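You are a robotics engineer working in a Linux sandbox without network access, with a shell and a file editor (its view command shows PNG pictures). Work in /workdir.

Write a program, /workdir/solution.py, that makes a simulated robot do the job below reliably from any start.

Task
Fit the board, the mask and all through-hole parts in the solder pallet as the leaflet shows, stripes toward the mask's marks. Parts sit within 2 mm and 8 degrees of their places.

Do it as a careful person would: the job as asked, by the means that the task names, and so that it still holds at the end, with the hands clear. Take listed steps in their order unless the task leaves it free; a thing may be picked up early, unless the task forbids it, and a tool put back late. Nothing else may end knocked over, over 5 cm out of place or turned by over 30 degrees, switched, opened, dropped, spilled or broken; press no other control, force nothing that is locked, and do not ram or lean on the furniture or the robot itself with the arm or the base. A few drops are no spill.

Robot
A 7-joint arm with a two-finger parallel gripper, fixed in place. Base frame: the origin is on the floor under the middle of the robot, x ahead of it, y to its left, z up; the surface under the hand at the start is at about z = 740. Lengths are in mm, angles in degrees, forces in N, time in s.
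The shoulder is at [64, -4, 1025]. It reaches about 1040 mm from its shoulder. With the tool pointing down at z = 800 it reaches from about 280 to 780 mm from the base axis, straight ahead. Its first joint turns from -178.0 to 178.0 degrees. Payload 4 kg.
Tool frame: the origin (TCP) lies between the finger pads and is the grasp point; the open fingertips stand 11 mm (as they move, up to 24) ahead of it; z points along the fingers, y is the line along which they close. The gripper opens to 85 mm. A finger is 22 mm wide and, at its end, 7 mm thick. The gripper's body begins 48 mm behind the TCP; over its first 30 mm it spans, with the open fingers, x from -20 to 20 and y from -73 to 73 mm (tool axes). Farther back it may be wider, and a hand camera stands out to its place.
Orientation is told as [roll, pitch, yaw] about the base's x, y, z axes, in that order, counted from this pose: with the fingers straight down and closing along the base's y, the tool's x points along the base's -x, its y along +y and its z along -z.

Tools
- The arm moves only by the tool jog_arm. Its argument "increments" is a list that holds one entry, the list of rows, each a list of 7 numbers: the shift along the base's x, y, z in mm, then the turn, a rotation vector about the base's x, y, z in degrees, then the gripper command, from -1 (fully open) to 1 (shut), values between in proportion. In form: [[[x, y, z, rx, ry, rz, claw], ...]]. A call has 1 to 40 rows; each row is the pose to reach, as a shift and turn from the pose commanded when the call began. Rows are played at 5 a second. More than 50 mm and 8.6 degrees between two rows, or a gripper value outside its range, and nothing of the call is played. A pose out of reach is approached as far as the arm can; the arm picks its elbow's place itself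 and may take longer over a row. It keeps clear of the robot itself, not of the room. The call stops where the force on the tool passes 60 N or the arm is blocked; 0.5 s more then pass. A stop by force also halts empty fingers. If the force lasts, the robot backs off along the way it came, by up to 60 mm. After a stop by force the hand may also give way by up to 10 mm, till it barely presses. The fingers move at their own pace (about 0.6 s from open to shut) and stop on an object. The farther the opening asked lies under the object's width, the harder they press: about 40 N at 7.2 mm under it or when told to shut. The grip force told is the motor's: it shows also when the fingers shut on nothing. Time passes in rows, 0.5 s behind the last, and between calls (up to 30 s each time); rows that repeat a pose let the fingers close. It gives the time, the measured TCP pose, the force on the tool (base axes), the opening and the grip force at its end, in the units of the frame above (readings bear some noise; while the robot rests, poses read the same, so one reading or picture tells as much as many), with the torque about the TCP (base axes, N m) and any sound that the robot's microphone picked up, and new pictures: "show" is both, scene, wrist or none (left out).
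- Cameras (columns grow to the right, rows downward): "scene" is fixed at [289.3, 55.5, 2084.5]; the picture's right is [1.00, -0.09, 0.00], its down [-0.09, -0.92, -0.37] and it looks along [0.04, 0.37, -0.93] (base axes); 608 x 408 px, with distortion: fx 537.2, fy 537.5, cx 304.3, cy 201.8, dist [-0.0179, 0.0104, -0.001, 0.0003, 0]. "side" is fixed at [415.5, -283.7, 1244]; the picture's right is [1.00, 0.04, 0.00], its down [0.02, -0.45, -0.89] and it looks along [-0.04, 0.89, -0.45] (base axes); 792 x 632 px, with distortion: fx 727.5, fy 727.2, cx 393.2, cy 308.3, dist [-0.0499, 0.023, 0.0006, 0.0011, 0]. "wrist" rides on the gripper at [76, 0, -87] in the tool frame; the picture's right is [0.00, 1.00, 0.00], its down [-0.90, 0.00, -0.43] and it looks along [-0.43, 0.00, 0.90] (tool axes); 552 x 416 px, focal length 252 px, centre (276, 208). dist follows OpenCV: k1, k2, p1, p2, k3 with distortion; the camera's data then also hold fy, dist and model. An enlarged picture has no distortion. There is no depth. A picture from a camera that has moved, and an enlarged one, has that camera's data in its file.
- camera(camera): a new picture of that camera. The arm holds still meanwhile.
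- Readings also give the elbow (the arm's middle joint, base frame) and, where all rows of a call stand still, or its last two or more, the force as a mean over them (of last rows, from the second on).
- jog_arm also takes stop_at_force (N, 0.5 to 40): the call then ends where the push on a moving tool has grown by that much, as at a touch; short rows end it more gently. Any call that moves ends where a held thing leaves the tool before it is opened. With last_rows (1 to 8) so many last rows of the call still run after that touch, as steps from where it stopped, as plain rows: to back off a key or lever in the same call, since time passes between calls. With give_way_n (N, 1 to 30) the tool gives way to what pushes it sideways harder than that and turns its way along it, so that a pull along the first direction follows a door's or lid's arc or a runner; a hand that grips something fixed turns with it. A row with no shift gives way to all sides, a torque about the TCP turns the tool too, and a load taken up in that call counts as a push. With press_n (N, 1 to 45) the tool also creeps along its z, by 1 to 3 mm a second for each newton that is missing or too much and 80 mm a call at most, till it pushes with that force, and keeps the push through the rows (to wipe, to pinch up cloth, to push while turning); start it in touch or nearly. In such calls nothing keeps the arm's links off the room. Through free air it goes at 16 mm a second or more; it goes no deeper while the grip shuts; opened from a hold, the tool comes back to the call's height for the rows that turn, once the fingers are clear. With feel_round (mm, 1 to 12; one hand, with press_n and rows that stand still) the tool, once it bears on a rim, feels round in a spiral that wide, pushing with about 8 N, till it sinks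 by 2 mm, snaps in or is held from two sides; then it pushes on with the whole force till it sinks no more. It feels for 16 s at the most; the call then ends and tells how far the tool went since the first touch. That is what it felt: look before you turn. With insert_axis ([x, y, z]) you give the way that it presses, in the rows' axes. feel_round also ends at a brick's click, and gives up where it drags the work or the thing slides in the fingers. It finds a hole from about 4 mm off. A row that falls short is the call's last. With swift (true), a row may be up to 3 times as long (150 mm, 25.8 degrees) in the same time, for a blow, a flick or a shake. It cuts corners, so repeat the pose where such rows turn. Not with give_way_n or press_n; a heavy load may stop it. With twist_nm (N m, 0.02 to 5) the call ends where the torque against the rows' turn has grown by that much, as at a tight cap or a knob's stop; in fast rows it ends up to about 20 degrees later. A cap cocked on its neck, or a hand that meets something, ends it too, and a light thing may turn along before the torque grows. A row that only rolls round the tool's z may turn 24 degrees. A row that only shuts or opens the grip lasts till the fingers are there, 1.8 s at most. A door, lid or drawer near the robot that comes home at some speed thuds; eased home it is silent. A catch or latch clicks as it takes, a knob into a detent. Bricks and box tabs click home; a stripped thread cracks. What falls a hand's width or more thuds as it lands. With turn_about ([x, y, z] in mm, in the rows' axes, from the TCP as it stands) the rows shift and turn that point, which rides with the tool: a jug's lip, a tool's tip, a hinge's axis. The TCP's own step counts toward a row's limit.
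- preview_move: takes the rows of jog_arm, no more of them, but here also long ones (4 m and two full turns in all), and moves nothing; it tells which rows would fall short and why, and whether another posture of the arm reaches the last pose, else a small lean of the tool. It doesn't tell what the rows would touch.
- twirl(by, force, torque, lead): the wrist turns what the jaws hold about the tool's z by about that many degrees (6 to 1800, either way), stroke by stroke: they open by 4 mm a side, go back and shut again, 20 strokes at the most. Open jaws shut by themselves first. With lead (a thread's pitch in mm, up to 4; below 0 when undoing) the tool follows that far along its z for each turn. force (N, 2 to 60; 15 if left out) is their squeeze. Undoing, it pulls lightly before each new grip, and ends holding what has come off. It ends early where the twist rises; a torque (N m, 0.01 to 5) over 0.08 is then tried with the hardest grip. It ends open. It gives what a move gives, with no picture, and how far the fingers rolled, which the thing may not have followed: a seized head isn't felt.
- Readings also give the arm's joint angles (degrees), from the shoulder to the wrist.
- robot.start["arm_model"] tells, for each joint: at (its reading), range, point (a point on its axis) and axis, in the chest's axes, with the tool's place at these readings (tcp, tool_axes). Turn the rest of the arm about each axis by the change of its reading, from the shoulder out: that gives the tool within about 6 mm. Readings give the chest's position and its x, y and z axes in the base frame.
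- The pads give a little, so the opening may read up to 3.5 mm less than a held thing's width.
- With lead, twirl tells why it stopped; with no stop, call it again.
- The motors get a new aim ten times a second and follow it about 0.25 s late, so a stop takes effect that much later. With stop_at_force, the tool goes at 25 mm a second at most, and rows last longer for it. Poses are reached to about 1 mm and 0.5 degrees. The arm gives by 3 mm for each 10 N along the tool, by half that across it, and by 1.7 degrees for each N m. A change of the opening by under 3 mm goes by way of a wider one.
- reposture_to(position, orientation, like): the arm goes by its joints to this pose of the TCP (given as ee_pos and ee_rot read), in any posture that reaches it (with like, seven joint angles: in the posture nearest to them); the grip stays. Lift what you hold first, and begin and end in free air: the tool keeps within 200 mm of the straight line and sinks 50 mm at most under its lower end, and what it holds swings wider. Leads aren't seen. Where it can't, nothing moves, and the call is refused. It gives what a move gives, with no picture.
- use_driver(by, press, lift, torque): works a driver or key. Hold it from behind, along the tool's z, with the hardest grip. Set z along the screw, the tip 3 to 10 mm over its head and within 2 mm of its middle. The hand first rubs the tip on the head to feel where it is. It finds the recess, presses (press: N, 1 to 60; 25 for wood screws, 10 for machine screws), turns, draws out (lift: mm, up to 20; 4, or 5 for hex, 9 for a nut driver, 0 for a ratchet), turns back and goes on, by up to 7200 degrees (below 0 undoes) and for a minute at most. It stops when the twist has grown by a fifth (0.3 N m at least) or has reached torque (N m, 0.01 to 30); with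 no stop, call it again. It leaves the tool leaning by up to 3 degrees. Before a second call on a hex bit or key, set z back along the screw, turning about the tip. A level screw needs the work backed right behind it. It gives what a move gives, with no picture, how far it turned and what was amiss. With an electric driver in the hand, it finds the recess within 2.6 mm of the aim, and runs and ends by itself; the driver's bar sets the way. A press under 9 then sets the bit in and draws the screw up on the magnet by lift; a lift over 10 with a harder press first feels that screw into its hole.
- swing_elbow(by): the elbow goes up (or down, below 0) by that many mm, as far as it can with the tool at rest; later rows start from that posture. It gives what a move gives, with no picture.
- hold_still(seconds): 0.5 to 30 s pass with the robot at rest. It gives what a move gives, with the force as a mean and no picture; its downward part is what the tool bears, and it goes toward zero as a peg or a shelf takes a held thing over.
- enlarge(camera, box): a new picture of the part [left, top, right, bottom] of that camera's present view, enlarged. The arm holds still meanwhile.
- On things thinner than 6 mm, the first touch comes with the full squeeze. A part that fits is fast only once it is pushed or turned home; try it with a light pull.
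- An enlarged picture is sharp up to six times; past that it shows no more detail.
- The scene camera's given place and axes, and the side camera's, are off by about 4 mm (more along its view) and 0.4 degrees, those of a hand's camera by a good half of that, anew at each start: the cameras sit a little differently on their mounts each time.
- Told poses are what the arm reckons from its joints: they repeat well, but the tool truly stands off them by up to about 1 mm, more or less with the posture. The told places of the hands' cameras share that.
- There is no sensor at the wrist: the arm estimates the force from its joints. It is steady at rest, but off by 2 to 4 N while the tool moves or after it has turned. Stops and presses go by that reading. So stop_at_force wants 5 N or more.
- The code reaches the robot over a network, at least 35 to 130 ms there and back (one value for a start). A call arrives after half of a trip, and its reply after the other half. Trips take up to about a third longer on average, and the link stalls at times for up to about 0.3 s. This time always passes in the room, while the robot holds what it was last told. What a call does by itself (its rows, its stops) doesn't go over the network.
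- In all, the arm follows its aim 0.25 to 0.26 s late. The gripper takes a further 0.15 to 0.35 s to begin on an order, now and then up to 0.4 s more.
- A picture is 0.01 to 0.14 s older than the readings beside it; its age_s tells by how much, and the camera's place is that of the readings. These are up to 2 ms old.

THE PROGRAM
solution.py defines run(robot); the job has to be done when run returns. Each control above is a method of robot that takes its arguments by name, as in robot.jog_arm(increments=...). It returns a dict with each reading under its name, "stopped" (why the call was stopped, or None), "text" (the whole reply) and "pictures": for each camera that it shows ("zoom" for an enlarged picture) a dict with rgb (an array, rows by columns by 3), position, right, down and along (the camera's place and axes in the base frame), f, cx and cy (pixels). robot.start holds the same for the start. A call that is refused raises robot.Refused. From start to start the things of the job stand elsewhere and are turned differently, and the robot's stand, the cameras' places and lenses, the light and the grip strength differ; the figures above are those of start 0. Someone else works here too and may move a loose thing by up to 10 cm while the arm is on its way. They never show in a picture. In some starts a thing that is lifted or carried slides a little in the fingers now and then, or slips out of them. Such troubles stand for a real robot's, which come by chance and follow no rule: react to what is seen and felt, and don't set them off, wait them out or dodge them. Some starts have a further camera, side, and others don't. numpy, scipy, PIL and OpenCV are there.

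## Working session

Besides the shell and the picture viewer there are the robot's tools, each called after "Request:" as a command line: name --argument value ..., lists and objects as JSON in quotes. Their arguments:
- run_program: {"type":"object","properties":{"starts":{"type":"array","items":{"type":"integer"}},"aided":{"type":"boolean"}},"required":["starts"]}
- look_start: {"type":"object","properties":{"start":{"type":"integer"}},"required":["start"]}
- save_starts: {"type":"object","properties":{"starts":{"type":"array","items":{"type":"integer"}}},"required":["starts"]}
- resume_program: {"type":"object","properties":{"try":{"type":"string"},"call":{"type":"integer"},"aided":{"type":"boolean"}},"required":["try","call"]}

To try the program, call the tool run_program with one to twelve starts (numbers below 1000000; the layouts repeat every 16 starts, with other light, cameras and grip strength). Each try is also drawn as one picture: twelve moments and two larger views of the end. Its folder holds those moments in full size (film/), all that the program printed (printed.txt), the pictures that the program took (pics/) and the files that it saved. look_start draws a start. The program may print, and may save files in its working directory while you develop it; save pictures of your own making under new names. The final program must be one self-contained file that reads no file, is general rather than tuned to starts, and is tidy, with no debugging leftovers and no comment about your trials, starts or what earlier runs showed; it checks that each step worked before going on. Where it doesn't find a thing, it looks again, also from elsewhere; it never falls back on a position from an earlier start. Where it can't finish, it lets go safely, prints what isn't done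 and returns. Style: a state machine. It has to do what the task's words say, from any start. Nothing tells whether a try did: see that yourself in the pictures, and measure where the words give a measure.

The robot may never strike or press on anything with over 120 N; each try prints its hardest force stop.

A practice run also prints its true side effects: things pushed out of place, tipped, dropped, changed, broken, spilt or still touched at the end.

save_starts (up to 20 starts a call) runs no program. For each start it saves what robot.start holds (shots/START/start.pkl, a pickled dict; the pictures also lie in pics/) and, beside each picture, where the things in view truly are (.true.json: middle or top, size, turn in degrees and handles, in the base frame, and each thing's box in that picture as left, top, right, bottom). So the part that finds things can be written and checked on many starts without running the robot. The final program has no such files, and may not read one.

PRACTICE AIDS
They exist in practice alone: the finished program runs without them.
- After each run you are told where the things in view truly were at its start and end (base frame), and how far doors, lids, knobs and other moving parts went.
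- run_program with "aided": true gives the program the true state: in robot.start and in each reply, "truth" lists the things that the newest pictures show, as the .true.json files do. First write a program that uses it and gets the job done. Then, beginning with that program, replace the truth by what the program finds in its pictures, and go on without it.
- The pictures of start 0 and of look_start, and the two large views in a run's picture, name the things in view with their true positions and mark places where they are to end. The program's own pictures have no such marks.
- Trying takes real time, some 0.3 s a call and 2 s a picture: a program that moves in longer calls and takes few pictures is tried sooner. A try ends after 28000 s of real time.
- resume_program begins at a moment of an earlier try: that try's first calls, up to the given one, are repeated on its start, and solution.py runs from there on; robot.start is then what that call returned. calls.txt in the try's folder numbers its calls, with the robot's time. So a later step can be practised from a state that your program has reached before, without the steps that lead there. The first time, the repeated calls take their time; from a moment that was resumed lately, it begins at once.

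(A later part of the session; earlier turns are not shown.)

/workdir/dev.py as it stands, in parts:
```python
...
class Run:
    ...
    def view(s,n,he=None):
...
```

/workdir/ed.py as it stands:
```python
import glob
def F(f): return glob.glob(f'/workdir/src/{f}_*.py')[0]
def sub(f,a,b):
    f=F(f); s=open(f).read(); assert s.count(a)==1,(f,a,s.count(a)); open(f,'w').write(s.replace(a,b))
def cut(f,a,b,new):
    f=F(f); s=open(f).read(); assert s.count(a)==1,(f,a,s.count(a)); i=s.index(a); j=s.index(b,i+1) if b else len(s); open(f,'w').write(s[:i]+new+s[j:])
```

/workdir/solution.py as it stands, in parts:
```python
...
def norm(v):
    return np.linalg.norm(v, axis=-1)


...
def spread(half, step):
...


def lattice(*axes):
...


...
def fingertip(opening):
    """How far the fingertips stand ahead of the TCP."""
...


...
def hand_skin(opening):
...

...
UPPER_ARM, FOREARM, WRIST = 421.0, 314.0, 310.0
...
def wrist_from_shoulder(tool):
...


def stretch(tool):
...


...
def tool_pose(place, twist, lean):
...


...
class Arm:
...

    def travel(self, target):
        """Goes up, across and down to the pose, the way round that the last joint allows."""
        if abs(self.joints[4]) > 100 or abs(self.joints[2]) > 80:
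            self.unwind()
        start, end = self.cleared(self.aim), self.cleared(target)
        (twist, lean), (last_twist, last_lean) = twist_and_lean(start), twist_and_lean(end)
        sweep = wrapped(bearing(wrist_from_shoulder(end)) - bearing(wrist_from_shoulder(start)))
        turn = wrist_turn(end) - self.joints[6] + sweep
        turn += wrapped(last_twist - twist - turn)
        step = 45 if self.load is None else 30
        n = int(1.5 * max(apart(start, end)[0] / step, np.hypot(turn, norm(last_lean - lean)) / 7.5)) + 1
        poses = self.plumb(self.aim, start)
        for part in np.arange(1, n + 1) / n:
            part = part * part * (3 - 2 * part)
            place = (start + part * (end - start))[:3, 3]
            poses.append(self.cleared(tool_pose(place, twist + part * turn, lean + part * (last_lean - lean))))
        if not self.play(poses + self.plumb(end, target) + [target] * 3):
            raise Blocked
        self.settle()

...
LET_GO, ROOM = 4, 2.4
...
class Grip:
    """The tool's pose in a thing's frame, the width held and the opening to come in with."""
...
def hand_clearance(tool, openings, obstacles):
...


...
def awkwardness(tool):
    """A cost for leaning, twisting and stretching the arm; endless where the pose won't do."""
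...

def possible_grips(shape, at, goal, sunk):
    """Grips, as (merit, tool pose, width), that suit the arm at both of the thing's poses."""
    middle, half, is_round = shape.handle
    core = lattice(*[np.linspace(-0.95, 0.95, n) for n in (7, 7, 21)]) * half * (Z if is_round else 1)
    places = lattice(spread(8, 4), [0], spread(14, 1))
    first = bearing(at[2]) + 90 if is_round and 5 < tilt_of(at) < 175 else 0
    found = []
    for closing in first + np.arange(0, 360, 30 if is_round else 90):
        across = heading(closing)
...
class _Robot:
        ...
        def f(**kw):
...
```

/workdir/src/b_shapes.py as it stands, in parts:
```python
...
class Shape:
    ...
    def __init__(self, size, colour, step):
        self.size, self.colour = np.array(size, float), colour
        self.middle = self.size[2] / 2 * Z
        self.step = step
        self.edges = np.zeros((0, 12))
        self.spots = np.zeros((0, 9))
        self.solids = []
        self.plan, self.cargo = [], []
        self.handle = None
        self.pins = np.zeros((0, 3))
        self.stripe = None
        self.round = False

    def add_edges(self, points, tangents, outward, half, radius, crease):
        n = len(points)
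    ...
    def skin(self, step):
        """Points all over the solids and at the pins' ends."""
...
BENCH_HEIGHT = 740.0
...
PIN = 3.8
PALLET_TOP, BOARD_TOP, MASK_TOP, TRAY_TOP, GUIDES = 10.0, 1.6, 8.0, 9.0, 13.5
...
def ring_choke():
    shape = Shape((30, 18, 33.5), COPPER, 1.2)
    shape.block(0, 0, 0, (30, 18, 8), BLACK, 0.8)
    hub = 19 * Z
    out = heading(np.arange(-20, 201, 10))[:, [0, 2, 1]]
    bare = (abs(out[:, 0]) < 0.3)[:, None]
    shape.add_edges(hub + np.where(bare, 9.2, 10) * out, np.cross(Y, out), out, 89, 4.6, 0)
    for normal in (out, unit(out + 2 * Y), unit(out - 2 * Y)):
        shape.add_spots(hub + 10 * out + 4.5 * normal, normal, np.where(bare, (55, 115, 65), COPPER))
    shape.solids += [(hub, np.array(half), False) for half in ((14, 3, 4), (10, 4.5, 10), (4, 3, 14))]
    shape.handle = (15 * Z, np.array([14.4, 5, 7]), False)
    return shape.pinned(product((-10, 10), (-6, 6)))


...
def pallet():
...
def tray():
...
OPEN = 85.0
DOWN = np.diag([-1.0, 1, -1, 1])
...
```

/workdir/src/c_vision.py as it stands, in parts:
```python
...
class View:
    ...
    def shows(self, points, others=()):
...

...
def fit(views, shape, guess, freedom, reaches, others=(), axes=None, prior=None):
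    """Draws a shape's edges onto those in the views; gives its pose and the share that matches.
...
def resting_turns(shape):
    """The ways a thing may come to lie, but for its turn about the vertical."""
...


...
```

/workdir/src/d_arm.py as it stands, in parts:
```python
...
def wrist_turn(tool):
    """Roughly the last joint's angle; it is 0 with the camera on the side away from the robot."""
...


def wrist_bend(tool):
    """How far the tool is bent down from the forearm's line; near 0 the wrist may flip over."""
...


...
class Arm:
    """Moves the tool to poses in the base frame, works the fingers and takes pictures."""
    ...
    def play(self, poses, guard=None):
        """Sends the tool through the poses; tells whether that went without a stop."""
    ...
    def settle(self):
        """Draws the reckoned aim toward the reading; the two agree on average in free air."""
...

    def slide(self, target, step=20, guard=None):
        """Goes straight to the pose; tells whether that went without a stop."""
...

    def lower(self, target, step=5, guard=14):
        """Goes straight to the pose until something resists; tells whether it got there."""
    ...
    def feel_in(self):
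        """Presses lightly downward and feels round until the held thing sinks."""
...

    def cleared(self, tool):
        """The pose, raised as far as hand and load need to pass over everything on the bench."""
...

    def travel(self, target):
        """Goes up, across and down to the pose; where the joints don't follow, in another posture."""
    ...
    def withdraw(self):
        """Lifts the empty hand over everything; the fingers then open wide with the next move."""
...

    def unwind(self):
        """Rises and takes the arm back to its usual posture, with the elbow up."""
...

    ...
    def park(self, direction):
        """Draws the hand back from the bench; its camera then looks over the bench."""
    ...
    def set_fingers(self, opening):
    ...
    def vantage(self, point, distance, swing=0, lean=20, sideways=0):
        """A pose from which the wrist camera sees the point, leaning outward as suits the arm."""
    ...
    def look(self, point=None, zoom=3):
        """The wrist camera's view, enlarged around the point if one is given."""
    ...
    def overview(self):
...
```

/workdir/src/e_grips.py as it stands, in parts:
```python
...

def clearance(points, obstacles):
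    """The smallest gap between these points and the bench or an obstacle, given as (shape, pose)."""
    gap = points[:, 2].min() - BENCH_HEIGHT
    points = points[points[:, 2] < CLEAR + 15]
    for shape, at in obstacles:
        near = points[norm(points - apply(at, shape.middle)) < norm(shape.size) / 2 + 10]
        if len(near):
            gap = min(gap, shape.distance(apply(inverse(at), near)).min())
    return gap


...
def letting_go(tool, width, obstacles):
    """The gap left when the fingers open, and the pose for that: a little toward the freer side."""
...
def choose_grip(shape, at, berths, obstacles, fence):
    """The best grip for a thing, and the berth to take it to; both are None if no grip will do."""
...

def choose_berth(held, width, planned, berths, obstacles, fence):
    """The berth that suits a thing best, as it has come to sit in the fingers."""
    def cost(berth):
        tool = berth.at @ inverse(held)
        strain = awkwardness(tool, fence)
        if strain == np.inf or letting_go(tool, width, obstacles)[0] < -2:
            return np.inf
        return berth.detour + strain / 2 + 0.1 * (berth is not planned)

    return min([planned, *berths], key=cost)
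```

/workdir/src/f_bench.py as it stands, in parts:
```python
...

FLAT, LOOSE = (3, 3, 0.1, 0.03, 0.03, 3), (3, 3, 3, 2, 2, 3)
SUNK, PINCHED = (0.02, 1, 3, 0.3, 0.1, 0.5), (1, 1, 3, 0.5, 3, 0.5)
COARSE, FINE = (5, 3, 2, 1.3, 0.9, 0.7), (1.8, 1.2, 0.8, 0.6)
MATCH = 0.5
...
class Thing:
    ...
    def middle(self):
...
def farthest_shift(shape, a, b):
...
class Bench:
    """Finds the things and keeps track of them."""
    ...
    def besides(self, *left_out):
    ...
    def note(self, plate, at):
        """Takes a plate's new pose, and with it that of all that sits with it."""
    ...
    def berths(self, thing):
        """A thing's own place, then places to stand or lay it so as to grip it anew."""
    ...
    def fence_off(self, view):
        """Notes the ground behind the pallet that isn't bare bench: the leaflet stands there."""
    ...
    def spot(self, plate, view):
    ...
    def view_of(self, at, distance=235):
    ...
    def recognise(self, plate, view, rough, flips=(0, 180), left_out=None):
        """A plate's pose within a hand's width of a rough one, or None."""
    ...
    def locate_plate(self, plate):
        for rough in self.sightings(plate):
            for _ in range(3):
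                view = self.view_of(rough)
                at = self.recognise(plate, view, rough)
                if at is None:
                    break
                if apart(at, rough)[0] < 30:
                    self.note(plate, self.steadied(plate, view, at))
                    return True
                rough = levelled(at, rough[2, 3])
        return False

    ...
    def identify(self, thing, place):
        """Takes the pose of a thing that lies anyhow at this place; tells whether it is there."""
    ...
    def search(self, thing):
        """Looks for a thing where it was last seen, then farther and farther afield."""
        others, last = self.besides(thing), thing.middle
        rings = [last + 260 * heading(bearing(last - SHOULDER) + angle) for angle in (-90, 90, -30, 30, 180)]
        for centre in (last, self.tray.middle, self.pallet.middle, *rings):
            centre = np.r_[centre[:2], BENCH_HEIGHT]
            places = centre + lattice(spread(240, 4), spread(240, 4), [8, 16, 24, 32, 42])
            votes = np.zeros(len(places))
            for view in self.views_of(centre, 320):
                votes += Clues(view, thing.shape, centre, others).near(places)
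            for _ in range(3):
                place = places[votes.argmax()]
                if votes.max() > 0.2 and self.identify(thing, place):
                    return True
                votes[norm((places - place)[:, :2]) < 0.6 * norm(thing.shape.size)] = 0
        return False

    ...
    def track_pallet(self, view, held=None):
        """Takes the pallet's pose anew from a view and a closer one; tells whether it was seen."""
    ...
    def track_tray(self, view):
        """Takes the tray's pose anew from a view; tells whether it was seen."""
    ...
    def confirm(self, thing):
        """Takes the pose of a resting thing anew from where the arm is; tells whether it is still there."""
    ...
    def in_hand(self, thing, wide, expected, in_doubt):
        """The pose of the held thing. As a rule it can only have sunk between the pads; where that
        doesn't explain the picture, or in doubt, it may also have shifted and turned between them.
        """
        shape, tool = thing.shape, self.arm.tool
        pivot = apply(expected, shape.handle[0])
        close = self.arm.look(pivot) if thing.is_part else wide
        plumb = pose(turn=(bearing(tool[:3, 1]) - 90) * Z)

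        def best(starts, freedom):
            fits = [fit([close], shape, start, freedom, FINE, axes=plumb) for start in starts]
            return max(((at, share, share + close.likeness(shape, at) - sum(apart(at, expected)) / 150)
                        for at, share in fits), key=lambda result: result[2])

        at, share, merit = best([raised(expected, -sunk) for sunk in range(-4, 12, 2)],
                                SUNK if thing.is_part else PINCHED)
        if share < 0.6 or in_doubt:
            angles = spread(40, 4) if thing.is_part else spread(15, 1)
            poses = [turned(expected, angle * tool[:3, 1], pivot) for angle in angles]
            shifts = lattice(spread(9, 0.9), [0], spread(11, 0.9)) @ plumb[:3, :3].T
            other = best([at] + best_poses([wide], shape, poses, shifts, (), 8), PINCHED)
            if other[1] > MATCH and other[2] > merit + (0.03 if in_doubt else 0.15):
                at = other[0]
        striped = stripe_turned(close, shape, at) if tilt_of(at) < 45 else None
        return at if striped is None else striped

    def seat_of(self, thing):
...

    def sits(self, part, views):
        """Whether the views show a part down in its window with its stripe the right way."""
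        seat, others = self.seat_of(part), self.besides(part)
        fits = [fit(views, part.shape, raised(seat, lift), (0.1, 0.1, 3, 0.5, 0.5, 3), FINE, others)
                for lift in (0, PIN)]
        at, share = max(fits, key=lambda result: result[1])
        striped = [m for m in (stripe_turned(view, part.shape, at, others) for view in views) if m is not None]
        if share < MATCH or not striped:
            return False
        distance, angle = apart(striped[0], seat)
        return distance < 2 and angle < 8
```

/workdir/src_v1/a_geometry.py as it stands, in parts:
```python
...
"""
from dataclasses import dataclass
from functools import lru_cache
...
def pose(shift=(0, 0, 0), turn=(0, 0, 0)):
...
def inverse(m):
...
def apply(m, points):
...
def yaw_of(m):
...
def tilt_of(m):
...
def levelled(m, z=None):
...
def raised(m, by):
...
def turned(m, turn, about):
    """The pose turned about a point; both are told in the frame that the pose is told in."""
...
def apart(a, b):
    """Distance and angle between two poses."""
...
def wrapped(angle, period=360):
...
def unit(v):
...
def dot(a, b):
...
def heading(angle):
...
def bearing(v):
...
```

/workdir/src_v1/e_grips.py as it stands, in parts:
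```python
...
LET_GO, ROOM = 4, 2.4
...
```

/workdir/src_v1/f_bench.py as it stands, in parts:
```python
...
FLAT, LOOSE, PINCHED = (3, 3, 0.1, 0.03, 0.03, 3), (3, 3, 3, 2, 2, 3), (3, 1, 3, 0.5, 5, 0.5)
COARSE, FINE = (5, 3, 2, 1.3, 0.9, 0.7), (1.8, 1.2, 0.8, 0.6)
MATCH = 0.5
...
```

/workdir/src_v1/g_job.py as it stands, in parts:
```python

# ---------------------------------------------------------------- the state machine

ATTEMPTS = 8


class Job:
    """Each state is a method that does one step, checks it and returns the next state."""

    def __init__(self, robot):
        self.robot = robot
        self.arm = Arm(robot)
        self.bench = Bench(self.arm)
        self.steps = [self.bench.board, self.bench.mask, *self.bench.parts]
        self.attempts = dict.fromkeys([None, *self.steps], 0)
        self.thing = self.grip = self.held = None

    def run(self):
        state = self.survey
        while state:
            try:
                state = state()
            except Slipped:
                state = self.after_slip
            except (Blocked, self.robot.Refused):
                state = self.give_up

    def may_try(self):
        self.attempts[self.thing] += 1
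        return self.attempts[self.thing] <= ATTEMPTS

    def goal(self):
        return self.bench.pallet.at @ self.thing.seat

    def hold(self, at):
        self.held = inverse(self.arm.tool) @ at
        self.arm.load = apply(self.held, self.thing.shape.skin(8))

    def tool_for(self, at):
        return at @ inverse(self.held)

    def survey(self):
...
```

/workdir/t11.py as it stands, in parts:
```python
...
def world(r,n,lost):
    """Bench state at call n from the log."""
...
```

View /workdir/v/a.png

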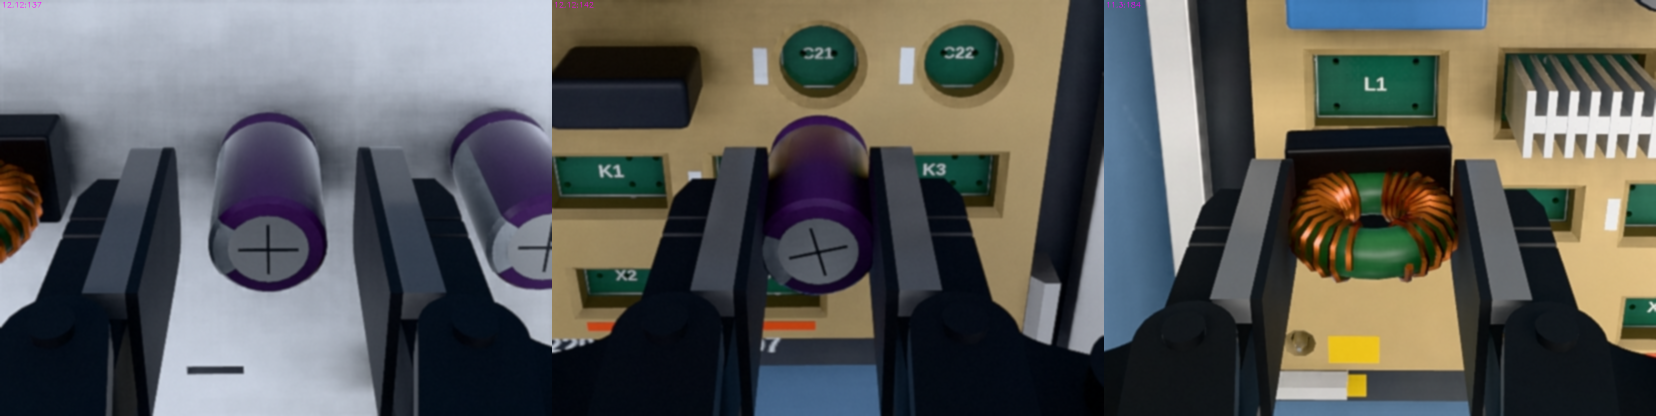

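```bash
cd /workdir && python3 - <<'E'
from ed import *
sub('f','SUNK, PINCHED = (0.02, 1, 3, 0.3, 0.1, 0.5), (1, 1, 3, 0.5, 3, 0.5)','SUNK, PINCHED = (0.02, 1, 3, 0.3, 0.1, 3), (1, 1, 3, 1, 3, 3)')
E
python3 t12.py; python3 - <<'E'
from dev import *
for k in [f'11.{i}' for i in range(3,8)]+[f'12.{i}' for i in range(8,15)]:
    r=Run(k); o=[]
    for l in r.log:
        m=re.match(r'\s*(\d+)\s+(confirm|in_hand) ring',l)
        if m:
            n=int(m[1]); T=r.view(n).tool
            o+=[(apply(inverse(T),t['centre']).round(1).tolist(),round(wrapped(t['yaw']-yaw_of(T@DOWN),90),1),t['tilt']) for t in r.rec[n][2]['truth'] if 'choke' in t['name']]
    print(k,o[1:])
E
```

```text
transformer 13 med [-0.   -0.33 -0.07 -0.01  0.02 -0.03  0.96] sd [0.   0.4  0.67 0.03 0.02 0.15 0.05] minshare 0.81
large capacitor 37 med [ 0.   -0.13  0.03  0.    0.01 -0.03  0.89] sd [0.   0.48 0.44 0.06 0.01 0.14 0.05] minshare 0.78
purple capacitor 23 med [-0.   -0.15  0.11  0.    0.   -0.09  0.92] sd [0.   0.57 0.46 0.04 0.   2.83 0.03] minshare 0.87
ring choke 12 med [0.   0.04 0.57 0.   0.   0.12 0.81] sd [0.   0.55 0.77 0.02 0.01 0.83 0.05] minshare 0.69
film capacitor 23 med [-0.    0.05  0.17  0.02  0.01  0.15  0.89] sd [0.   0.42 0.82 0.03 0.   0.32 0.05] minshare 0.8
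relay 36 med [ 0.   -0.02 -0.    0.01 -0.    0.15  0.9 ] sd [0.   0.39 0.67 0.02 0.   1.11 0.05] minshare 0.75
screw terminal 36 med [ 0.   -0.02  0.17 -0.01 -0.    0.18  0.86] sd [0.   0.27 0.33 0.02 0.01 0.54 0.03] minshare 0.78
board 13 med [-0.28 -0.05 -0.32  0.14 -0.05 -0.11  0.99] sd [0.39 0.42 0.24 0.08 0.09 0.07 0.02] minshare 0.93
mask 13 med [ 0.04 -0.17 -0.23  0.01  0.07 -0.04  0.86] sd [0.13 0.25 0.23 0.05 0.09 0.11 0.02] minshare 0.8
11.3 184 ring choke [-0.   -0.95  1.55] [-0.04  0.01  1.8 ] 0.7587131367292226
11.4 190 ring choke [ 0.   -0.6  -1.17] [-0.    0.    0.11] 0.8067010309278352
11.6 202 film capacitor [-0.   -0.01 -2.39] [0.03 0.01 0.15] 0.9259036144578314
11.6 261 relay [ 0.    0.16 -3.38] [ 0.   -0.01  0.03] 0.914857386121754
11.7 73 transformer [-0.01 -0.37 -1.77] [-0.01 -0.03  0.45] 0.807909604519774
12.9 186 ring choke [ 0.   -0.28  1.88] [ 0.   -0.01 -0.06] 0.8205741626794258
12.9 247 relay [0.   0.54 0.75] [-0.01  0.   -2.07] 0.8915613534447614
12.9 286 relay [ 0.   -0.2  -0.03] [-0.01  0.01  2.06] 0.8472906403940885
12.11 149 purple capacitor [ 0.   -1.32  0.13] [ 0.05  0.   -0.5 ] 0.9588100686498855
12.12 142 purple capacitor [ 0.   -0.5   0.41] [ 0.04 -0.   13.76] 0.8966789667896679
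12.12 202 film capacitor [-0.   -0.35 -2.55] [ 0.05 -0.    0.19] 0.8843373493975905
12.12 279 relay [0.   0.17 0.23] [0.02 0.01 2.12] 0.8200589970501474
11.3 [([1.7, 0.4, 21.0], np.float64(-0.3), 0), ([1.1, -0.4, 20.3], np.float64(-0.2), 4)]
11.4 [([-0.1, 0.9, 21.2], np.float64(-0.1), 0), ([-0.4, 0.8, 22.0], np.float64(0.0), 0)]
11.5 [([-0.1, -1.1, 20.7], np.float64(0.5), 0), ([-0.5, 0.0, 20.5], np.float64(-0.1), 0)]
11.6 [([-0.2, 0.5, 21.4], np.float64(-0.3), 0), ([0.3, 1.5, 21.4], np.float64(-0.4), 0)]
11.7 [([-0.7, 0.2, 23.0], np.float64(0.5), 0), ([-0.7, -0.3, 23.0], np.float64(-0.4), 0)]
12.8 [([-0.0, -0.9, 20.1], np.float64(0.7), 0), ([0.2, 0.3, 20.1], np.float64(-0.3), 4)]
12.9 [([0.5, -0.1, 22.5], np.float64(-0.3), 0), ([0.0, 0.5, 23.0], np.float64(-0.0), 0)]
12.10 [([1.4, 0.4, 21.2], np.float64(-0.4), 0), ([1.1, -0.7, 20.6], np.float64(-0.2), 0)]
12.11 [([0.0, -0.1, 21.2], np.float64(-0.4), 0), ([-0.6, -0.7, 22.0], np.float64(0.3), 0)]
12.12 [([-0.3, 0.2, 21.0], np.float64(-0.1), 0), ([-0.6, -0.3, 21.6], np.float64(0.5), 0)]
12.13 [([0.1, 0.4, 22.3], np.float64(-0.3), 0), ([0.5, -0.1, 22.1], np.float64(0.4), 0)]
12.14 [([-0.5, 0.4, 21.8], np.float64(0.3), 0), ([-0.9, -0.1, 20.7], np.float64(0.4), 0)]
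```

```bash
cd /workdir && python3 - <<'E'
from ed import *
sub('f','SUNK, PINCHED = (0.02, 1, 3, 0.3, 0.1, 3), (1, 1, 3, 1, 3, 3)','SUNK, PINCHED = (0.02, 1, 3, 4, 0.1, 0.5), (1, 1, 3, 1, 3, 0.5)')
E
python3 t12.py | grep -v "capacitor \["
```

```text
transformer 13 med [-0.   -0.29 -0.07 -0.09  0.02 -0.04  0.96] sd [0.   0.4  0.7  0.23 0.02 0.07 0.03] minshare 0.87
large capacitor 37 med [ 0.   -0.06  0.06 -0.01  0.   -0.02  0.9 ] sd [0.   0.44 0.45 0.58 0.01 0.2  0.05] minshare 0.77
purple capacitor 23 med [-0.   -0.2   0.11  0.01  0.   -0.04  0.93] sd [0.   0.54 0.45 0.43 0.01 2.85 0.03] minshare 0.85
ring choke 12 med [ 0.   -0.04  0.74  0.42 -0.    0.03  0.83] sd [0.   0.54 0.76 1.51 0.01 0.03 0.04] minshare 0.72
film capacitor 23 med [-0.    0.04  0.17 -0.79  0.   -0.03  0.93] sd [0.   0.33 0.82 1.33 0.   0.09 0.05] minshare 0.8
relay 36 med [ 0.   -0.02 -0.01 -0.03 -0.    0.04  0.86] sd [0.   0.44 0.67 0.98 0.   0.07 0.06] minshare 0.76
screw terminal 36 med [ 0.   -0.02  0.16 -0.14 -0.    0.    0.87] sd [0.   0.29 0.33 0.79 0.01 0.05 0.04] minshare 0.76
board 13 med [-0.27 -0.05 -0.32  0.13 -0.05 -0.1   0.99] sd [0.39 0.42 0.24 0.07 0.09 0.06 0.02] minshare 0.93
mask 13 med [ 0.04 -0.17 -0.23  0.02  0.06 -0.04  0.86] sd [0.13 0.25 0.23 0.05 0.09 0.1  0.02] minshare 0.8
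11.3 184 ring choke [ 0.   -0.64  1.45] [-3.66 -0.    0.02] 0.8603351955307262
11.4 190 ring choke [ 0.   -0.59 -1.17] [-0.12 -0.    0.02] 0.8195876288659795
11.6 261 relay [ 0.    0.17 -3.38] [ 0.04 -0.01  0.01] 0.914857386121754
11.7 73 transformer [-0.   -0.44 -1.9 ] [-0.64 -0.03  0.13] 0.8700564971751412
11.7 247 relay [ 0.    0.25 -0.25] [-2.13  0.    0.04] 0.8426918131161594
11.7 286 relay [ 0.   -0.38 -0.11] [2.3  0.01 0.15] 0.8429503261414952
12.8 203 ring choke [-0.    0.99  0.77] [ 3.18  0.01 -0.03] 0.8563218390804598
12.9 186 ring choke [0.   0.41 1.81] [ 0.71 -0.01  0.02] 0.7709923664122137
12.9 286 relay [ 0.   -0.32 -0.01] [-2.7   0.01 -0.01] 0.8204209583519927
12.10 322 screw terminal [ 0.   -0.58  0.07] [-2.4  -0.01  0.01] 0.8655196629213484
12.11 341 screw terminal [0.  0.  0.6] [-2.77 -0.   -0.05] 0.8825867052023123
12.12 279 relay [0.   0.02 0.27] [-2.6   0.    0.07] 0.8600095556617295
12.13 278 relay [0.   0.06 0.2 ] [-2.23 -0.   -0.05] 0.8779936737460461
```

```bash
cd /workdir && python3 - <<'E'
from ed import *
sub('f','''FLAT, LOOSE = (3, 3, 0.1, 0.03, 0.03, 3), (3, 3, 3, 2, 2, 3)
SUNK, PINCHED = (0.02, 1, 3, 4, 0.1, 0.5), (1, 1, 3, 1, 3, 0.5)
''','''FLAT, LOOSE = (3, 3, 0.1, 0.03, 0.03, 3), (3, 3, 3, 2, 2, 3)
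''')
sub('f','''        plumb = pose(turn=(bearing(tool[:3, 1]) - 90) * Z)
''','''        plumb = pose(turn=(bearing(tool[:3, 1]) - 90) * Z)
        sinking, sliding = (0.02, 1, 3, shape.wobble, 0.1, 0.5), (1, 1, 3, shape.wobble, 3, 0.5)
''')
sub('f','SUNK if thing.is_part else PINCHED','sinking if thing.is_part else sliding')
sub('f','8), PINCHED)','8), sliding)')
sub('b','''        self.round = False
''','''        self.round = False
        self.wobble = 0.3
''')
sub('b','''    shape.handle = (15 * Z, np.array([14.4, 5, 7]), False)
''','''    shape.handle, shape.wobble = (15 * Z, np.array([14.4, 5, 7]), False), 4
''')
sub('e','''def clearance(points''','''def squared(at, shape, tool):
    """A thing's pose once the closing pads have turned it square and pushed it to their middle."""
    pivot, across = apply(at, shape.handle[0]), tool[:3, 1]
    closing = bearing(across @ at[:3, :3])
    side = at[:3, :3] @ heading(closing if shape.round else closing - wrapped(closing, 90))
    return pose(across * dot(tool[:3, 3] - pivot, across)) @ turned(at, np.degrees(np.cross(side, across)), pivot)


def clearance(points''')
open(F('g'),'w').write('''

# ---------------------------------------------------------------- the state machine

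ATTEMPTS = 12


class Job:
    """Each state is a method that does one step, checks it and returns the next state."""

    def __init__(self, robot):
        self.robot = robot
        self.arm = Arm(robot)
        self.bench = Bench(self.arm)
        self.steps = [self.bench.board, self.bench.mask, *self.bench.parts]
        self.attempts = Counter()
        self.thing = self.grip = self.berth = self.held = None
        self.berths, self.jams = [], 0
        self.ready = self.inspected = False

    def run(self):
        state = self.survey
        while state:
            try:
                state = state()
            except Slipped:
                state = self.after_slip
            except (Blocked, self.robot.Refused):
                endings = {self.set_down: self.retire, self.retire: self.report}
                state = endings.get(state, self.back_off)

    def may_try(self, what):
        self.attempts[what] += 1
        return self.attempts[what] <= ATTEMPTS

    def hold(self, at):
        self.held = inverse(self.arm.tool) @ at
        self.arm.load = apply(self.held, self.thing.shape.skin(8))

    def tool_for(self, at):
        return at @ inverse(self.held)

    def height_left(self):
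        return self.arm.tool[2, 3] - self.tool_for(self.berth.at)[2, 3]

    def survey(self):
        """Finds the pallet, board, mask and tray roughly."""
        bench, view = self.bench, self.arm.overview()
        for plate in bench.plates:
            at = bench.spot(plate, view)
            if at is not None:
                bench.note(plate, at)
        if not bench.locate_plate(bench.pallet):
            return self.retire
        bench.fence_off(view)
        return self.calibrate

    def calibrate(self):
        bench = self.bench
        if bench.calibrate():
            self.ready = bench.locate_plate(bench.tray)
            return self.choose if self.ready else self.retire
        return self.calibrate if self.may_try("calibrate") and bench.locate_plate(bench.pallet) else self.retire

    def choose(self):
        """Takes up the leaflet's first step that isn't done."""
        undone = [thing for thing in self.steps if not thing.fitted]
        self.thing = next((t for t in undone if self.attempts[t] < ATTEMPTS or not t.is_part), None)
        if self.thing is None:
            return self.retire if self.inspected else self.inspect
        if self.attempts[self.thing] >= ATTEMPTS:
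            return self.retire
        return self.approach if self.thing.in_tray else self.locate

    def locate(self):
        """Looks for the thing where it was last known to be."""
        bench, thing = self.bench, self.thing
        self.arm.withdraw()
        if thing.in_tray:
            bench.locate_plate(bench.tray)
        found = bench.identify(thing, thing.middle) if thing.is_part else bench.locate_plate(thing)
        return self.assess if found else self.search

    def search(self):
        self.arm.withdraw()
        if self.bench.search(self.thing):
            return self.assess
        self.attempts[self.thing] += ATTEMPTS // 2
        return self.choose

    def assess(self):
        """Sees whether the thing that was found is in its place already."""
        thing = self.thing
        thing.in_tray = False
        thing.fitted = self.bench.is_seated(thing, thing.at)
        return self.choose if thing.fitted else self.approach

    def approach(self):
        """Plans the grip and brings the open hand over the thing."""
        arm, bench, thing = self.arm, self.bench, self.thing
        if not self.may_try(thing):
            return self.choose
        self.berths = list(bench.berths(thing))
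        self.grip, self.berth = choose_grip(thing.shape, thing.at, self.berths, bench.besides(thing), bench.fence)
        if self.grip is None:
            self.attempts[thing] += 2
            return self.locate
        arm.opening, planned = self.grip.opening, thing.at
        arm.travel(arm.hover(thing.at @ self.grip.tool))
        if not bench.confirm(thing):
            return self.locate
        return self.grasp if apart(planned, thing.at)[1] < 15 else self.approach

    def grasp(self):
        arm, thing, grip = self.arm, self.thing, self.grip
        if not arm.lower(thing.at @ grip.tool) or not self.bench.confirm(thing):
            return self.locate
        distance, angle = apart(arm.tool, thing.at @ grip.tool)
        if angle > 15:
            return self.locate
        if distance > 1.5 or angle > 2:
            arm.lower(thing.at @ grip.tool)
        arm.set_fingers(0)
        if abs(arm.width - grip.width) > 4:
            arm.set_fingers(grip.opening)
            return self.locate
        self.hold(squared(thing.at, thing.shape, arm.tool))
        thing.in_tray, self.inspected, self.jams = False, False, 0
        return self.carry

    def carry(self):
        """Takes the thing over its berth; a plate stays to one side, so that the pallet shows."""
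        arm, goal = self.arm, self.berth.at
        if not self.thing.is_part:
            goal = pose(-65 * unit(self.tool_for(goal)[:3, 0] * (1, 1, 0))) @ goal
        arm.slide(raised(arm.aim, 8), 4)
        arm.travel(arm.cleared(self.tool_for(goal)))
        return self.align

    def align(self):
        """Measures how the thing sits in the fingers and where its berth is."""
        arm, bench, thing = self.arm, self.bench, self.thing
        view, aimed = arm.look(), self.berth.at
        self.hold(bench.in_hand(thing, view, arm.tool @ self.held, self.jams > 0))
        view.screens.append((thing.shape, arm.tool @ self.held))
        thing.at, plate = arm.tool @ self.held, self.berth.plate
        seen = bench.track_tray(view) if plate is bench.tray else bench.track_pallet(view, thing)
        if not seen and not bench.locate_plate(plate):
            return self.set_down
        self.berth = choose_berth(self.held, round(arm.width), self.berth, self.berths,
                                  bench.besides(thing), bench.fence)
        return self.carry if apart(aimed, self.berth.at)[0] > 8 and self.may_try(thing) else self.insert

    def insert(self):
        arm, seated = self.arm, self.tool_for(self.berth.at)
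        arm.travel(arm.cleared(seated))
        if arm.lower(raised(seated, 15)):
            arm.lower(raised(seated, -2), 2, 18)
        return self.release if self.height_left() < 1.8 else self.coax

    def coax(self):
        """Feels for the holes. If that fails it lifts and looks again, and at last lets go to grip anew."""
        if self.thing.is_part and tilt_of(self.berth.at) < 5 and self.height_left() < MASK_TOP + 2:
            self.arm.feel_in()
        self.jams += 1
        tolerated = (2.3, 2.3, 6, MASK_TOP + PIN + 6)[min(self.jams, 4) - 1]
        if self.height_left() < tolerated:
            return self.release
        return self.carry if self.jams < 6 else self.set_down

    def release(self):
        arm, thing = self.arm, self.thing
        width = round(arm.width)
        thing.at = self.berth.at
        _, tool = letting_go(arm.tool, width, self.bench.besides(thing))
        arm.slide(arm.tool)
        arm.opening, arm.load = width + LET_GO, None
        arm.play([arm.aim] * 2 + [tool] * 2)
        arm.slide(arm.cleared(raised(tool, 20)), 8)
        if self.jams:
            arm.settle()
        return self.locate if self.berth.detour else self.verify

    def verify(self):
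        arm, bench, thing = self.arm, self.bench, self.thing
        if thing.is_part:
            thing.fitted = bench.track_pallet(arm.look()) and bench.sits(thing, [arm.look(thing.middle)])
        else:
            arm.opening = OPEN
            view = bench.view_of(bench.pallet.at)
            if bench.track_pallet(view):
                at, share = fit([view], thing.shape, bench.seat_of(thing), LOOSE, COARSE, bench.besides(thing))
                thing.fitted = share > MATCH and bench.is_seated(thing, at)
        thing.at = bench.seat_of(thing)
        return self.choose

    def after_slip(self):
        arm = self.arm
        self.thing.at = levelled(arm.tool @ self.held, BENCH_HEIGHT)
        arm.load, arm.opening = None, self.grip.opening
        arm.slide(raised(arm.aim, 20), 8)
        return self.locate

    def back_off(self):
        """Draws the arm back after a move that failed, and takes up the step again."""
        if not self.may_try("move"):
            return self.set_down
        self.arm.unwind()
        if self.arm.load is not None:
            return self.carry
        self.attempts[self.thing] += 2
        return self.choose if self.ready else self.survey

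    def inspect(self):
        """Looks over all the parts from both sides; those that don't sit right are taken up again."""
        arm, bench, views = self.arm, self.bench, []
        arm.withdraw()
        for sideways in (-15, 15):
            arm.travel(arm.vantage(bench.pallet.middle, 250, 0, 15, sideways))
            bench.track_pallet(arm.look())
            views.append(arm.look(bench.pallet.middle, 2))
        for part in bench.parts:
            part.fitted = part.fitted and bench.sits(part, views)
        self.inspected = True
        return self.choose

    def set_down(self):
        """Lowers what the hand holds until it touches, and lets go."""
        arm = self.arm
        if arm.load is not None:
            height = apply(arm.tool, arm.load)[:, 2].min() - BENCH_HEIGHT
            arm.lower(raised(arm.tool, -height - 2), 3, 10)
            arm.set_fingers(arm.width + LET_GO)
        return self.retire

    def retire(self):
        self.arm.withdraw()
        self.arm.park(50)
        return self.report

    def report(self):
        undone = [thing.name for thing in self.steps if not thing.fitted]
        print("Not fitted: " + ", ".join(undone) if undone else "All is fitted.")


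def run(robot):
    Job(robot).run()
''')
sub('a','from dataclasses','from collections import Counter\nfrom dataclasses')
sub('f','''    def sits(self, part, views):''','''    def is_seated(self, thing, at):
        seat = self.seat_of(thing)
        if not thing.is_part:
            return farthest_shift(thing.shape, at, seat) < 2.2
        distance, angle = apart(at @ pose(thing.shape.middle), seat @ pose(thing.shape.middle))
        return distance < 1.8 and angle < 7

    def sits(self, part, views):''')
sub('f','''        if share < MATCH or not striped:
            return False
        distance, angle = apart(striped[0], seat)
        return distance < 2 and angle < 8
''','''        return share > MATCH and any(self.is_seated(part, m) for m in striped)
''')
sub('f','''                at = self.recognise(plate, view, rough)
                if at is None:
                    break
''','''                at = self.recognise(plate, view, rough)
                if at is None or tilt_of(at) > 3:
                    if plate in (self.board, self.mask) and self.identify(plate, rough[:3, 3]):
                        return True
                    break
''')
sub('f','''        others, last = self.besides(thing), thing.middle
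''','''        others, last = self.besides(thing), (self.pallet if thing.at is None else thing).middle
''')
E
cat > t13.py <<'E'
from t11 import *
from multiprocessing import Pool
def trial(seed):
    g=np.random.default_rng(seed); k=['11.3','11.4','11.5','11.7','12.9','12.10','12.12','12.13','12.14'][seed%9]
    r=Run(k); step=g.integers(2,17); n=next(int(l.split()[0]) for l in r.log if f'ALIGN {step} ' in l)
    b,t=world(r,n,step); sh=t.shape
    ov=r.view(1); b0,_=world(r,25,0); b0.fence_off(ov); b.fence=b0.fence
    others=b.besides(t); face=g.choice(6,p=[.05,.15,.3,.1,.3,.1])
    a,c=(b.tray.at@t.slot)[:3,3],b.seat_of(t)[:3,3]
    while 1:
        p=a+(c-a)*g.uniform(0,.9)+g.normal(0,35,3); p[2]=800
        at=pose(p,g.uniform(0,360)*Z)@resting_turns(sh)[face]@pose(turn=g.uniform(0,360)*Z*sh.round)@pose(-sh.middle)
        sk=sh.skin(3)
        for i in range(30): at=raised(at,-clearance(apply(at,sk),others))
        P=apply(at,sk); low=P[P[:,2]<P[:,2].min()+.5]
        if P[:,2].min()<761 and np.mean([clearance(q[None],others)<.8 for q in low[::2]])>.7: break
    t.at=at; seq=[]; t0=time.time()
    for i in range(5):
        grip,berth=choose_grip(sh,t.at,list(b.berths(t)),others,b.fence)
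        if grip is None: seq.append(None); break
        T1,T2=t.at@grip.tool,berth.at@grip.tool
        seq.append(f'{berth.detour:.1f}(l{tilt_of(T1@DOWN):.0f},{tilt_of(T2@DOWN):.0f} t{wrist_turn(T1):.0f},{wrist_turn(T2):.0f} b{wrist_bend(T1):.0f},{wrist_bend(T2):.0f})')
        t.at=berth.at
        if not berth.detour: break
    ok=seq[-1] is not None and seq[-1][:3]=='0.0'
    return ok,f'{seed} {t.name[:8]} f{face} z{P[:,2].min():.0f} top{wrapped(bearing(at[:3,2])-bearing(at[:3,3])):.0f} '+' '.join(map(str,seq))+f' {time.time()-t0:.0f}s',len(seq)
if __name__=='__main__':
    res=Pool(2).map(trial,range(int(sys.argv[1]),int(sys.argv[2])),1)
    for i,(ok,s,n) in enumerate(res):
        if not ok or i<int(sys.argv[3]): print('' if ok else 'FAIL',s)
    print(np.mean([x[0] for x in res]),np.bincount([x[2] for x in res if x[0]]))
E
export OMP_NUM_THREADS=1; time timeout 570 python3 t13.py 0 40 22
```

```text
 0 screw te f2 z750 top90 1.1(l60,30 t-124,8 b84,96) 0.0(l0,0 t10,-24 b43,57) 0s
 1 film cap f5 z749 top170 0.0(l65,25 t-28,52 b-73,94) 0s
 2 screw te f2 z759 top-93 1.1(l35,55 t-79,44 b59,-47) 0.0(l5,5 t-63,60 b55,60) 1s
 3 screw te f2 z760 top100 1.1(l55,35 t70,-15 b81,-17) 0.0(l0,0 t-100,54 b51,67) 1s
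 4 relay f3 z750 top-70 0.0(l25,65 t-61,100 b84,67) 0s
 5 relay f4 z749 top34 0.0(l25,65 t24,-33 b95,-72) 0s
 6 ring cho f2 z750 top169 1.1(l35,55 t-21,-91 b-4,35) 0.0(l10,10 t-121,-38 b71,60) 1s
 7 screw te f4 z749 top93 1.1(l40,50 t67,-7 b68,-50) 0.0(l0,0 t-4,-29 b53,60) 0s
 8 relay f5 z750 top32 1.0(l45,45 t18,-92 b115,33) 0.0(l0,0 t25,-14 b49,54) 1s
FAIL 9 ring cho f2 z750 top-124 None 5s
 10 relay f2 z749 top77 1.1(l25,65 t58,-118 b65,97) 0.0(l0,0 t-1,-106 b53,54) 2s
 11 large ca f2 z749 top164 0.0(l55,35 t-31,131 b-34,14) 0s
 12 relay f5 z740 top104 1.0(l35,55 t83,-105 b66,66) 0.0(l0,0 t101,58 b57,68) 2s
FAIL 13 screw te f4 z760 top74 None 6s
 14 large ca f2 z760 top126 0.0(l65,25 t-94,71 b27,85) 0s
 15 screw te f4 z740 top118 3.0(l0,0 t-69,52 b41,61) 1.1(l55,35 t77,-3 b11,102) 0.0(l5,5 t-90,55 b41,64) 2s
 16 film cap f2 z749 top-171 3.0(l5,5 t6,-61 b60,54) 1.1(l35,55 t104,2 b32,-54) 0.0(l5,5 t-92,59 b60,69) 1s
 17 relay f1 z750 top86 3.0(l30,60 t-6,85 b89,25) 3.0(l0,0 t59,-50 b64,50) 0.0(l40,50 t-36,-128 b113,109) 4s
 18 screw te f4 z750 top-162 1.1(l55,35 t27,12 b-56,109) 0.0(l5,5 t-71,67 b47,59) 0s
 19 film cap f5 z749 top152 1.1(l35,55 t134,-89 b-1,30) 0.0(l0,0 t28,-24 b56,58) 2s
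 20 screw te f2 z749 top-92 1.1(l50,40 t-71,44 b72,-11) 0.0(l5,5 t-58,63 b60,57) 0s
FAIL 21 purple c f4 z750 top18 3.0(l10,10 t16,56 b52,59) 3.0(l10,11 t56,55 b62,53) 3.0(l10,11 t56,55 b62,53) 3.0(l10,11 t56,55 b62,53) 3.0(l10,11 t56,55 b62,53) 5s
FAIL 30 large ca f2 z750 top-17 3.0(l0,2 t-20,52 b63,68) 3.0(l0,4 t51,50 b64,57) 3.0(l0,4 t51,50 b64,57) 3.0(l0,4 t51,50 b64,57) 3.0(l0,4 t51,50 b64,57) 8s
FAIL 37 large ca f4 z750 top-138 None 8s
0.875 [ 0 12 17  6]
real	0m41.183s
user	1m20.282s
sys	0m0.938s
```

```bash
cd /workdir && python3 - <<'E'
from ed import *
cut('e','def possible_grips','def choose_berth','''def closings(shape, at):
    """The ways to pinch a thing: a frame whose y is the closing line, the width, points to cover, a cost."""
    middle, half, is_round = shape.handle
    core = lattice(*[np.linspace(-0.95, 0.95, n) for n in (7, 7, 21)]) * half
    first = bearing(at[2]) + 90 if is_round and 5 < tilt_of(at) < 175 else 0
    for angle in first + np.arange(0, 360, 30 if is_round else 90):
        width = 2 * (half[0] if is_round else abs(heading(angle) @ half))
        lever = abs(middle @ heading(angle + 90))
        yield pose(middle, (angle - 90) * Z), round(width), core * (Z if is_round else 1), lever / 100
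    for angle in (-90, 90):
        yield pose(shape.middle - PIN / 2 * Z, angle * X), round(shape.size[2] + PIN), core, 1.5


def possible_grips(shape, at, goal, sunk, fence):
    """Grips, as (merit, tool pose, width), that suit the arm at both of the thing's poses."""
    places = lattice(spread(16, 4), [0], spread(14, 1))
    found = []
    for closing, width, core, drawback in closings(shape, at):
        slopes = [abs((m @ closing)[2, 1]) for m in (at, goal)]
        if max(slopes) > 0.6:
            continue
        back = pose(-fingertip(width) * Z)
        for pitch in range(-180, 180, 5):
            frame = closing @ pose(turn=pitch * Y) @ DOWN
            if max((m @ frame)[2, 2] for m in (at, goal)) > -0.3:
                continue
            cost = drawback + norm(slopes) ** 2 + sum(awkwardness(m @ frame @ back, fence) for m in (at, goal))
            if cost == np.inf:
                continue
            inside = core @ frame[:3, :3] - places[:, None]
            held = ((abs(inside[..., 0]) < 10.5) & (inside[..., 2] < -0.5)).mean(1)
            merit = -0.12 / np.clip(held, 0.01, 0.65) - cost - abs(places[:, 0]) / 150
            tips = apply(frame, places[:, None] + (11 * X, -11 * X))
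            usable = held > 0.15
            for m, floor in ((at, 0), (goal, sunk)):
                usable &= apply(m, tips)[..., 2].min(1) > apply(m, shape.spots[:, :3])[:, 2].min() + floor + 1.2
            found += [(merit[i], frame @ pose(places[i]) @ back, width) for i in np.flatnonzero(usable)]
    return sorted(found, key=lambda entry: -entry[0])


def choose_grip(shape, at, berths, obstacles, fence):
    """The best grip for a thing, and the berth to take it to; both are None if no grip will do.

    A berth that is a detour counts only if a further move leads on from it.
    """
    rooms = {}

    def room(tool, width, play):
        key = tool.tobytes(), play
        if key not in rooms:
            rooms[key] = min(hand_clearance(at @ tool, [width, width + 2 * play], obstacles), ROOM)
        return rooms[key]

    def grip_for(berth, to_beat):
        grip = None
        for merit, tool, width in possible_grips(shape, at, berth.at, berth.sunk, fence):
            if merit - berth.detour <= to_beat:
                break
            if room(tool, width, 2) <= 0.5:
                continue
            gap = letting_go(berth.at @ tool, width, obstacles)[0]
            if gap < -0.6 or shape.distance(apply(tool, hand_skin(width + LET_GO))).min() < 1.4:
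                continue
            for play in (6, 4, 3, 2):
                spare = room(tool, width, play)
                total = merit - berth.detour - 0.12 * (2 * ROOM - spare - gap) - 0.005 * (6 - play) ** 2
                if spare > 0.5 and total > to_beat:
                    grip, to_beat = Grip(tool, width, width + 2 * play), total
                if spare == ROOM:
                    break
        return grip, to_beat

    best, best_merit = (None, None), -np.inf
    for berth in berths:
        if -berth.detour > best_merit:
            grip, merit = grip_for(berth, best_merit)
            onward = [other for other in berths if other.detour <= berth.detour - 1]
            if grip and (not onward or choose_grip(shape, berth.at, onward, obstacles, fence)[0]):
                best, best_merit = (grip, berth), merit
    return best


''')
sub('e','''    closing = bearing(across @ at[:3, :3])
''','''    if abs(across @ at[:3, 2]) > 0.7:
        return at
    closing = bearing(across @ at[:3, :3])
''')
sub('d','''    def travel(self, target):''','''    def hover(self, tool):
        """The cleared pose from which the open fingers come in squarely to this one."""
        up = Z - tool[:3, 1] * tool[2, 1]
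        return pose(up / up[2] * (self.cleared(tool) - tool)[2, 3]) @ tool

    def travel(self, target):''')
E
export OMP_NUM_THREADS=1; time timeout 570 python3 t13.py 0 60 0
cat src/[a-y]_*.py > solution.py; cat >> solution.py <<'E'

def ik(tool):
    wrist, span = wrist_from_shoulder(tool), stretch(tool)
    fold = np.arccos(np.clip((span ** 2 + FOREARM ** 2 - UPPER_ARM ** 2) / (2 * span * FOREARM), -1, 1))
    dip = np.degrees(fold - np.arcsin(wrist[2] / span))
    F = pose(turn=bearing(wrist)*Z) @ pose(turn=(90+dip)*Y)
    return Rotation.from_matrix((inverse(F)@tool@pose(turn=180*Z))[:3,:3]).as_euler('ZYZ',degrees=True)
def run(robot):
    np.set_printoptions(suppress=True,precision=0,linewidth=200)
    arm=Arm(robot); ev=[]
    for nm in ('unwind','reposture'):
        def w(*a,f=getattr(arm,nm),nm=nm): ev.append(nm[0]); return f(*a)
        setattr(arm,nm,w)
    pl=arm.play
    def play(*a,**k):
        r=pl(*a,**k); ev.append('.' if r else 'x'); return r
    arm.play=play
    g=np.random.default_rng(int(robot.start['ee_pos'][0]))
    n=0
    while n<30:
        b=g.uniform(28,45); p=g.uniform(560,730)*heading(b)+860*Z; tw=g.uniform(-180,180); l=g.choice([0,30,35,45,55,65,-30,-40,-45])
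        T=tool_pose(p,tw,(0,0,0))@pose(turn=l*Y)
        if awkwardness(raised(T,-80),np.zeros((0,3)))==np.inf or stretch(T)>720: continue
        n+=1; ev.clear()
        try: arm.travel(T)
        except Exception as e: ev.append(repr(e)[:80])
        print(f'l{l} t{wrist_turn(T):.0f} b{wrist_bend(T):.0f} s{stretch(T):.0f}',ik(T),np.array(arm.joints)[2:],int(arm.joints[0]-b),''.join(ev))
E
```

```text
1.0 [ 0 25 25 10]
real	2m17.831s
user	4m15.248s
sys	0m1.551s
```

Request:
run_program --starts '[4]' --aided true

```text
start 4: the program ran to its end; ended at 199 s after 51 calls; force stops 0; side effects: none; picture: runs/013_start4/film.png
truly, at the start (base frame, mm): black solder pallet middle [296.0, 578.0, 751.0], turned -41.0 degrees; green power board middle [44.0, 738.0, 754.0], turned -31.0 degrees; beige placing mask middle [194.0, 859.0, 754.0], turned -45.0 degrees; blue transformer middle [498.0, 467.0, 762.0], turned -32.0 degrees; large black capacitor middle [470.0, 421.0, 765.0], turned -32.0 degrees; large black capacitor middle [516.0, 393.0, 765.0], turned -32.0 degrees; large black capacitor middle [562.0, 365.0, 765.0], turned -32.0 degrees; purple capacitor middle [600.0, 404.0, 761.0], turned -32.0 degrees; purple capacitor middle [636.0, 382.0, 761.0], turned -32.0 degrees; upright ring choke middle [556.0, 432.0, 764.0], turned -32.0 degrees; yellow film capacitor middle [606.0, 338.0, 758.0], turned -32.0 degrees; yellow film capacitor middle [584.0, 302.0, 758.0], turned -32.0 degrees; black power relay middle [448.0, 386.0, 758.0], turned -32.0 degrees; black power relay middle [494.0, 357.0, 758.0], turned -32.0 degrees; black power relay middle [540.0, 329.0, 758.0], turned -32.0 degrees; grey screw terminal middle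 [427.0, 352.0, 757.0], turned -32.0 degrees
truly, at the end (base frame, mm): black solder pallet middle [296.0, 578.0, 751.0], turned -41.0 degrees; green power board middle [44.0, 738.0, 754.0], turned -31.0 degrees; beige placing mask middle [194.0, 859.0, 754.0], turned -45.0 degrees; blue transformer middle [498.0, 467.0, 762.0], turned -32.0 degrees; large black capacitor middle [470.0, 421.0, 765.0], turned -32.0 degrees; large black capacitor middle [516.0, 393.0, 765.0], turned -32.0 degrees; large black capacitor middle [562.0, 365.0, 765.0], turned -32.0 degrees; purple capacitor middle [600.0, 404.0, 761.0], turned -32.0 degrees; purple capacitor middle [636.0, 382.0, 761.0], turned -32.0 degrees; upright ring choke middle [556.0, 432.0, 764.0], turned -32.0 degrees; yellow film capacitor middle [606.0, 338.0, 758.0], turned -32.0 degrees; yellow film capacitor middle [584.0, 302.0, 758.0], turned -32.0 degrees; black power relay middle [448.0, 386.0, 758.0], turned -32.0 degrees; black power relay middle [494.0, 357.0, 758.0], turned -32.0 degrees; black power relay middle [540.0, 329.0, 758.0], turned -32.0 degrees; grey screw terminal middle [427.0, 352.0, 757.0], turned -32.0 degrees
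l-40 t-85 b52 s546 [47. 61. 57.] [  3.  85. -49.  63. -55.] -15 .
l-30 t-87 b47 s506 [38. 54. 62.] [  9.  95. -44.  57. -58.] -8 .
l-45 t87 b65 s650 [-48.  72. -68.] [ 3. 56. 45. 71. 69.] 22 .
l-30 t-106 b53 s624 [34. 58. 88.] [  7.  65. -41.  60. -84.] -6 .
l0 t-47 b61 s589 [ 0. 61. 47.] [  8.  75.  -6.  61. -43.] 7 .
l30 t-87 b51 s562 [-36.  57. 109.] [ 32.  82.   8.  50. -88.] 36 .
l55 t-87 b46 s602 [-63.  66. 123.] [  45.   72.   20.   48. -100.] 46 .
l-45 t75 b88 s699 [-43.  88. -68.] [ 5. 37. 39. 87. 69.] 22 .
l-45 t-78 b57 s538 [49. 66. 48.] [ -0.  87. -49.  66. -48.] -20 .
l30 t-104 b62 s575 [-32.  66. 120.] [ 36.  79.   3.  60. -98.] 38 .
l55 t-56 b-19 s390 [-109.   46.  157.] [ 65. 119.  26.  -9. -94.] 64 .
l-30 t-38 b101 s697 [ 18. 101.  38.] [-12.  37.  -8. 100. -42.] -9 .
l35 t-93 b49 s527 [-43.  57. 120.] [  22.   90.   26.   50. -108.] 36 .
l30 t-19 b4 s388 [-67.  10.  84.] [ 11. 119.  48.   6. -66.] 17 .
l30 t113 b97 s720 [  28.   97. -113.] [-67.  24.  35.  96.  98.] -17 .
l65 t-77 b-0 s471 [-90.  62. 152.] [   3.  102.   89.   60. -152.] 32 .
l0 t64 b61 s593 [  0.  61. -64.] [-58.  72.  48.  74.  33.] -22 .
l35 t65 b26 s493 [  54.   40. -107.] [-69.  96.  47.  36.  27.] -49 .
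l35 t-63 b25 s494 [-55.  39. 106.] [   6.   97.   50.   36. -102.] 23 .
l-40 t-90 b65 s655 [43. 71. 73.] [-35.  54.  -9.  64. -89.] -27 .
l30 t127 b85 s644 [  24.   85. -133.] [-74.  57.  38.  89.  97.] -32 .
l0 t-139 b61 s590 [  0.  61. 139.] [  -5.   74.    4.   61. -142.] 0 .
l35 t-137 b106 s707 [-24. 105. 136.] [   6.   32.   19.  104. -134.] 16 .
l35 t-62 b31 s546 [-49.  42.  97.] [ -0.  85.  49.  43. -98.] 16 .
l45 t113 b78 s619 [  41.   81. -129.] [-78.  65.  30.  76.  85.] -42 .
l45 t-41 b-9 s410 [-107.   29.  141.] [ 54. 115.  49.  -9. -96.] 51 .
l30 t100 b69 s630 [  31.   72. -112.] [-69.  61.  34.  72.  75.] -34 .
l55 t85 b28 s507 [  72.   59. -138.] [-75.  93.  30.  34.  62.] -57 .
l-30 t-61 b76 s615 [27. 77. 52.] [-26.  66.  -7.  74. -65.] -21 .
l-40 t72 b84 s678 [-38.  85. -63.] [-22.  45.  56.  92.  57.] 12 .
```

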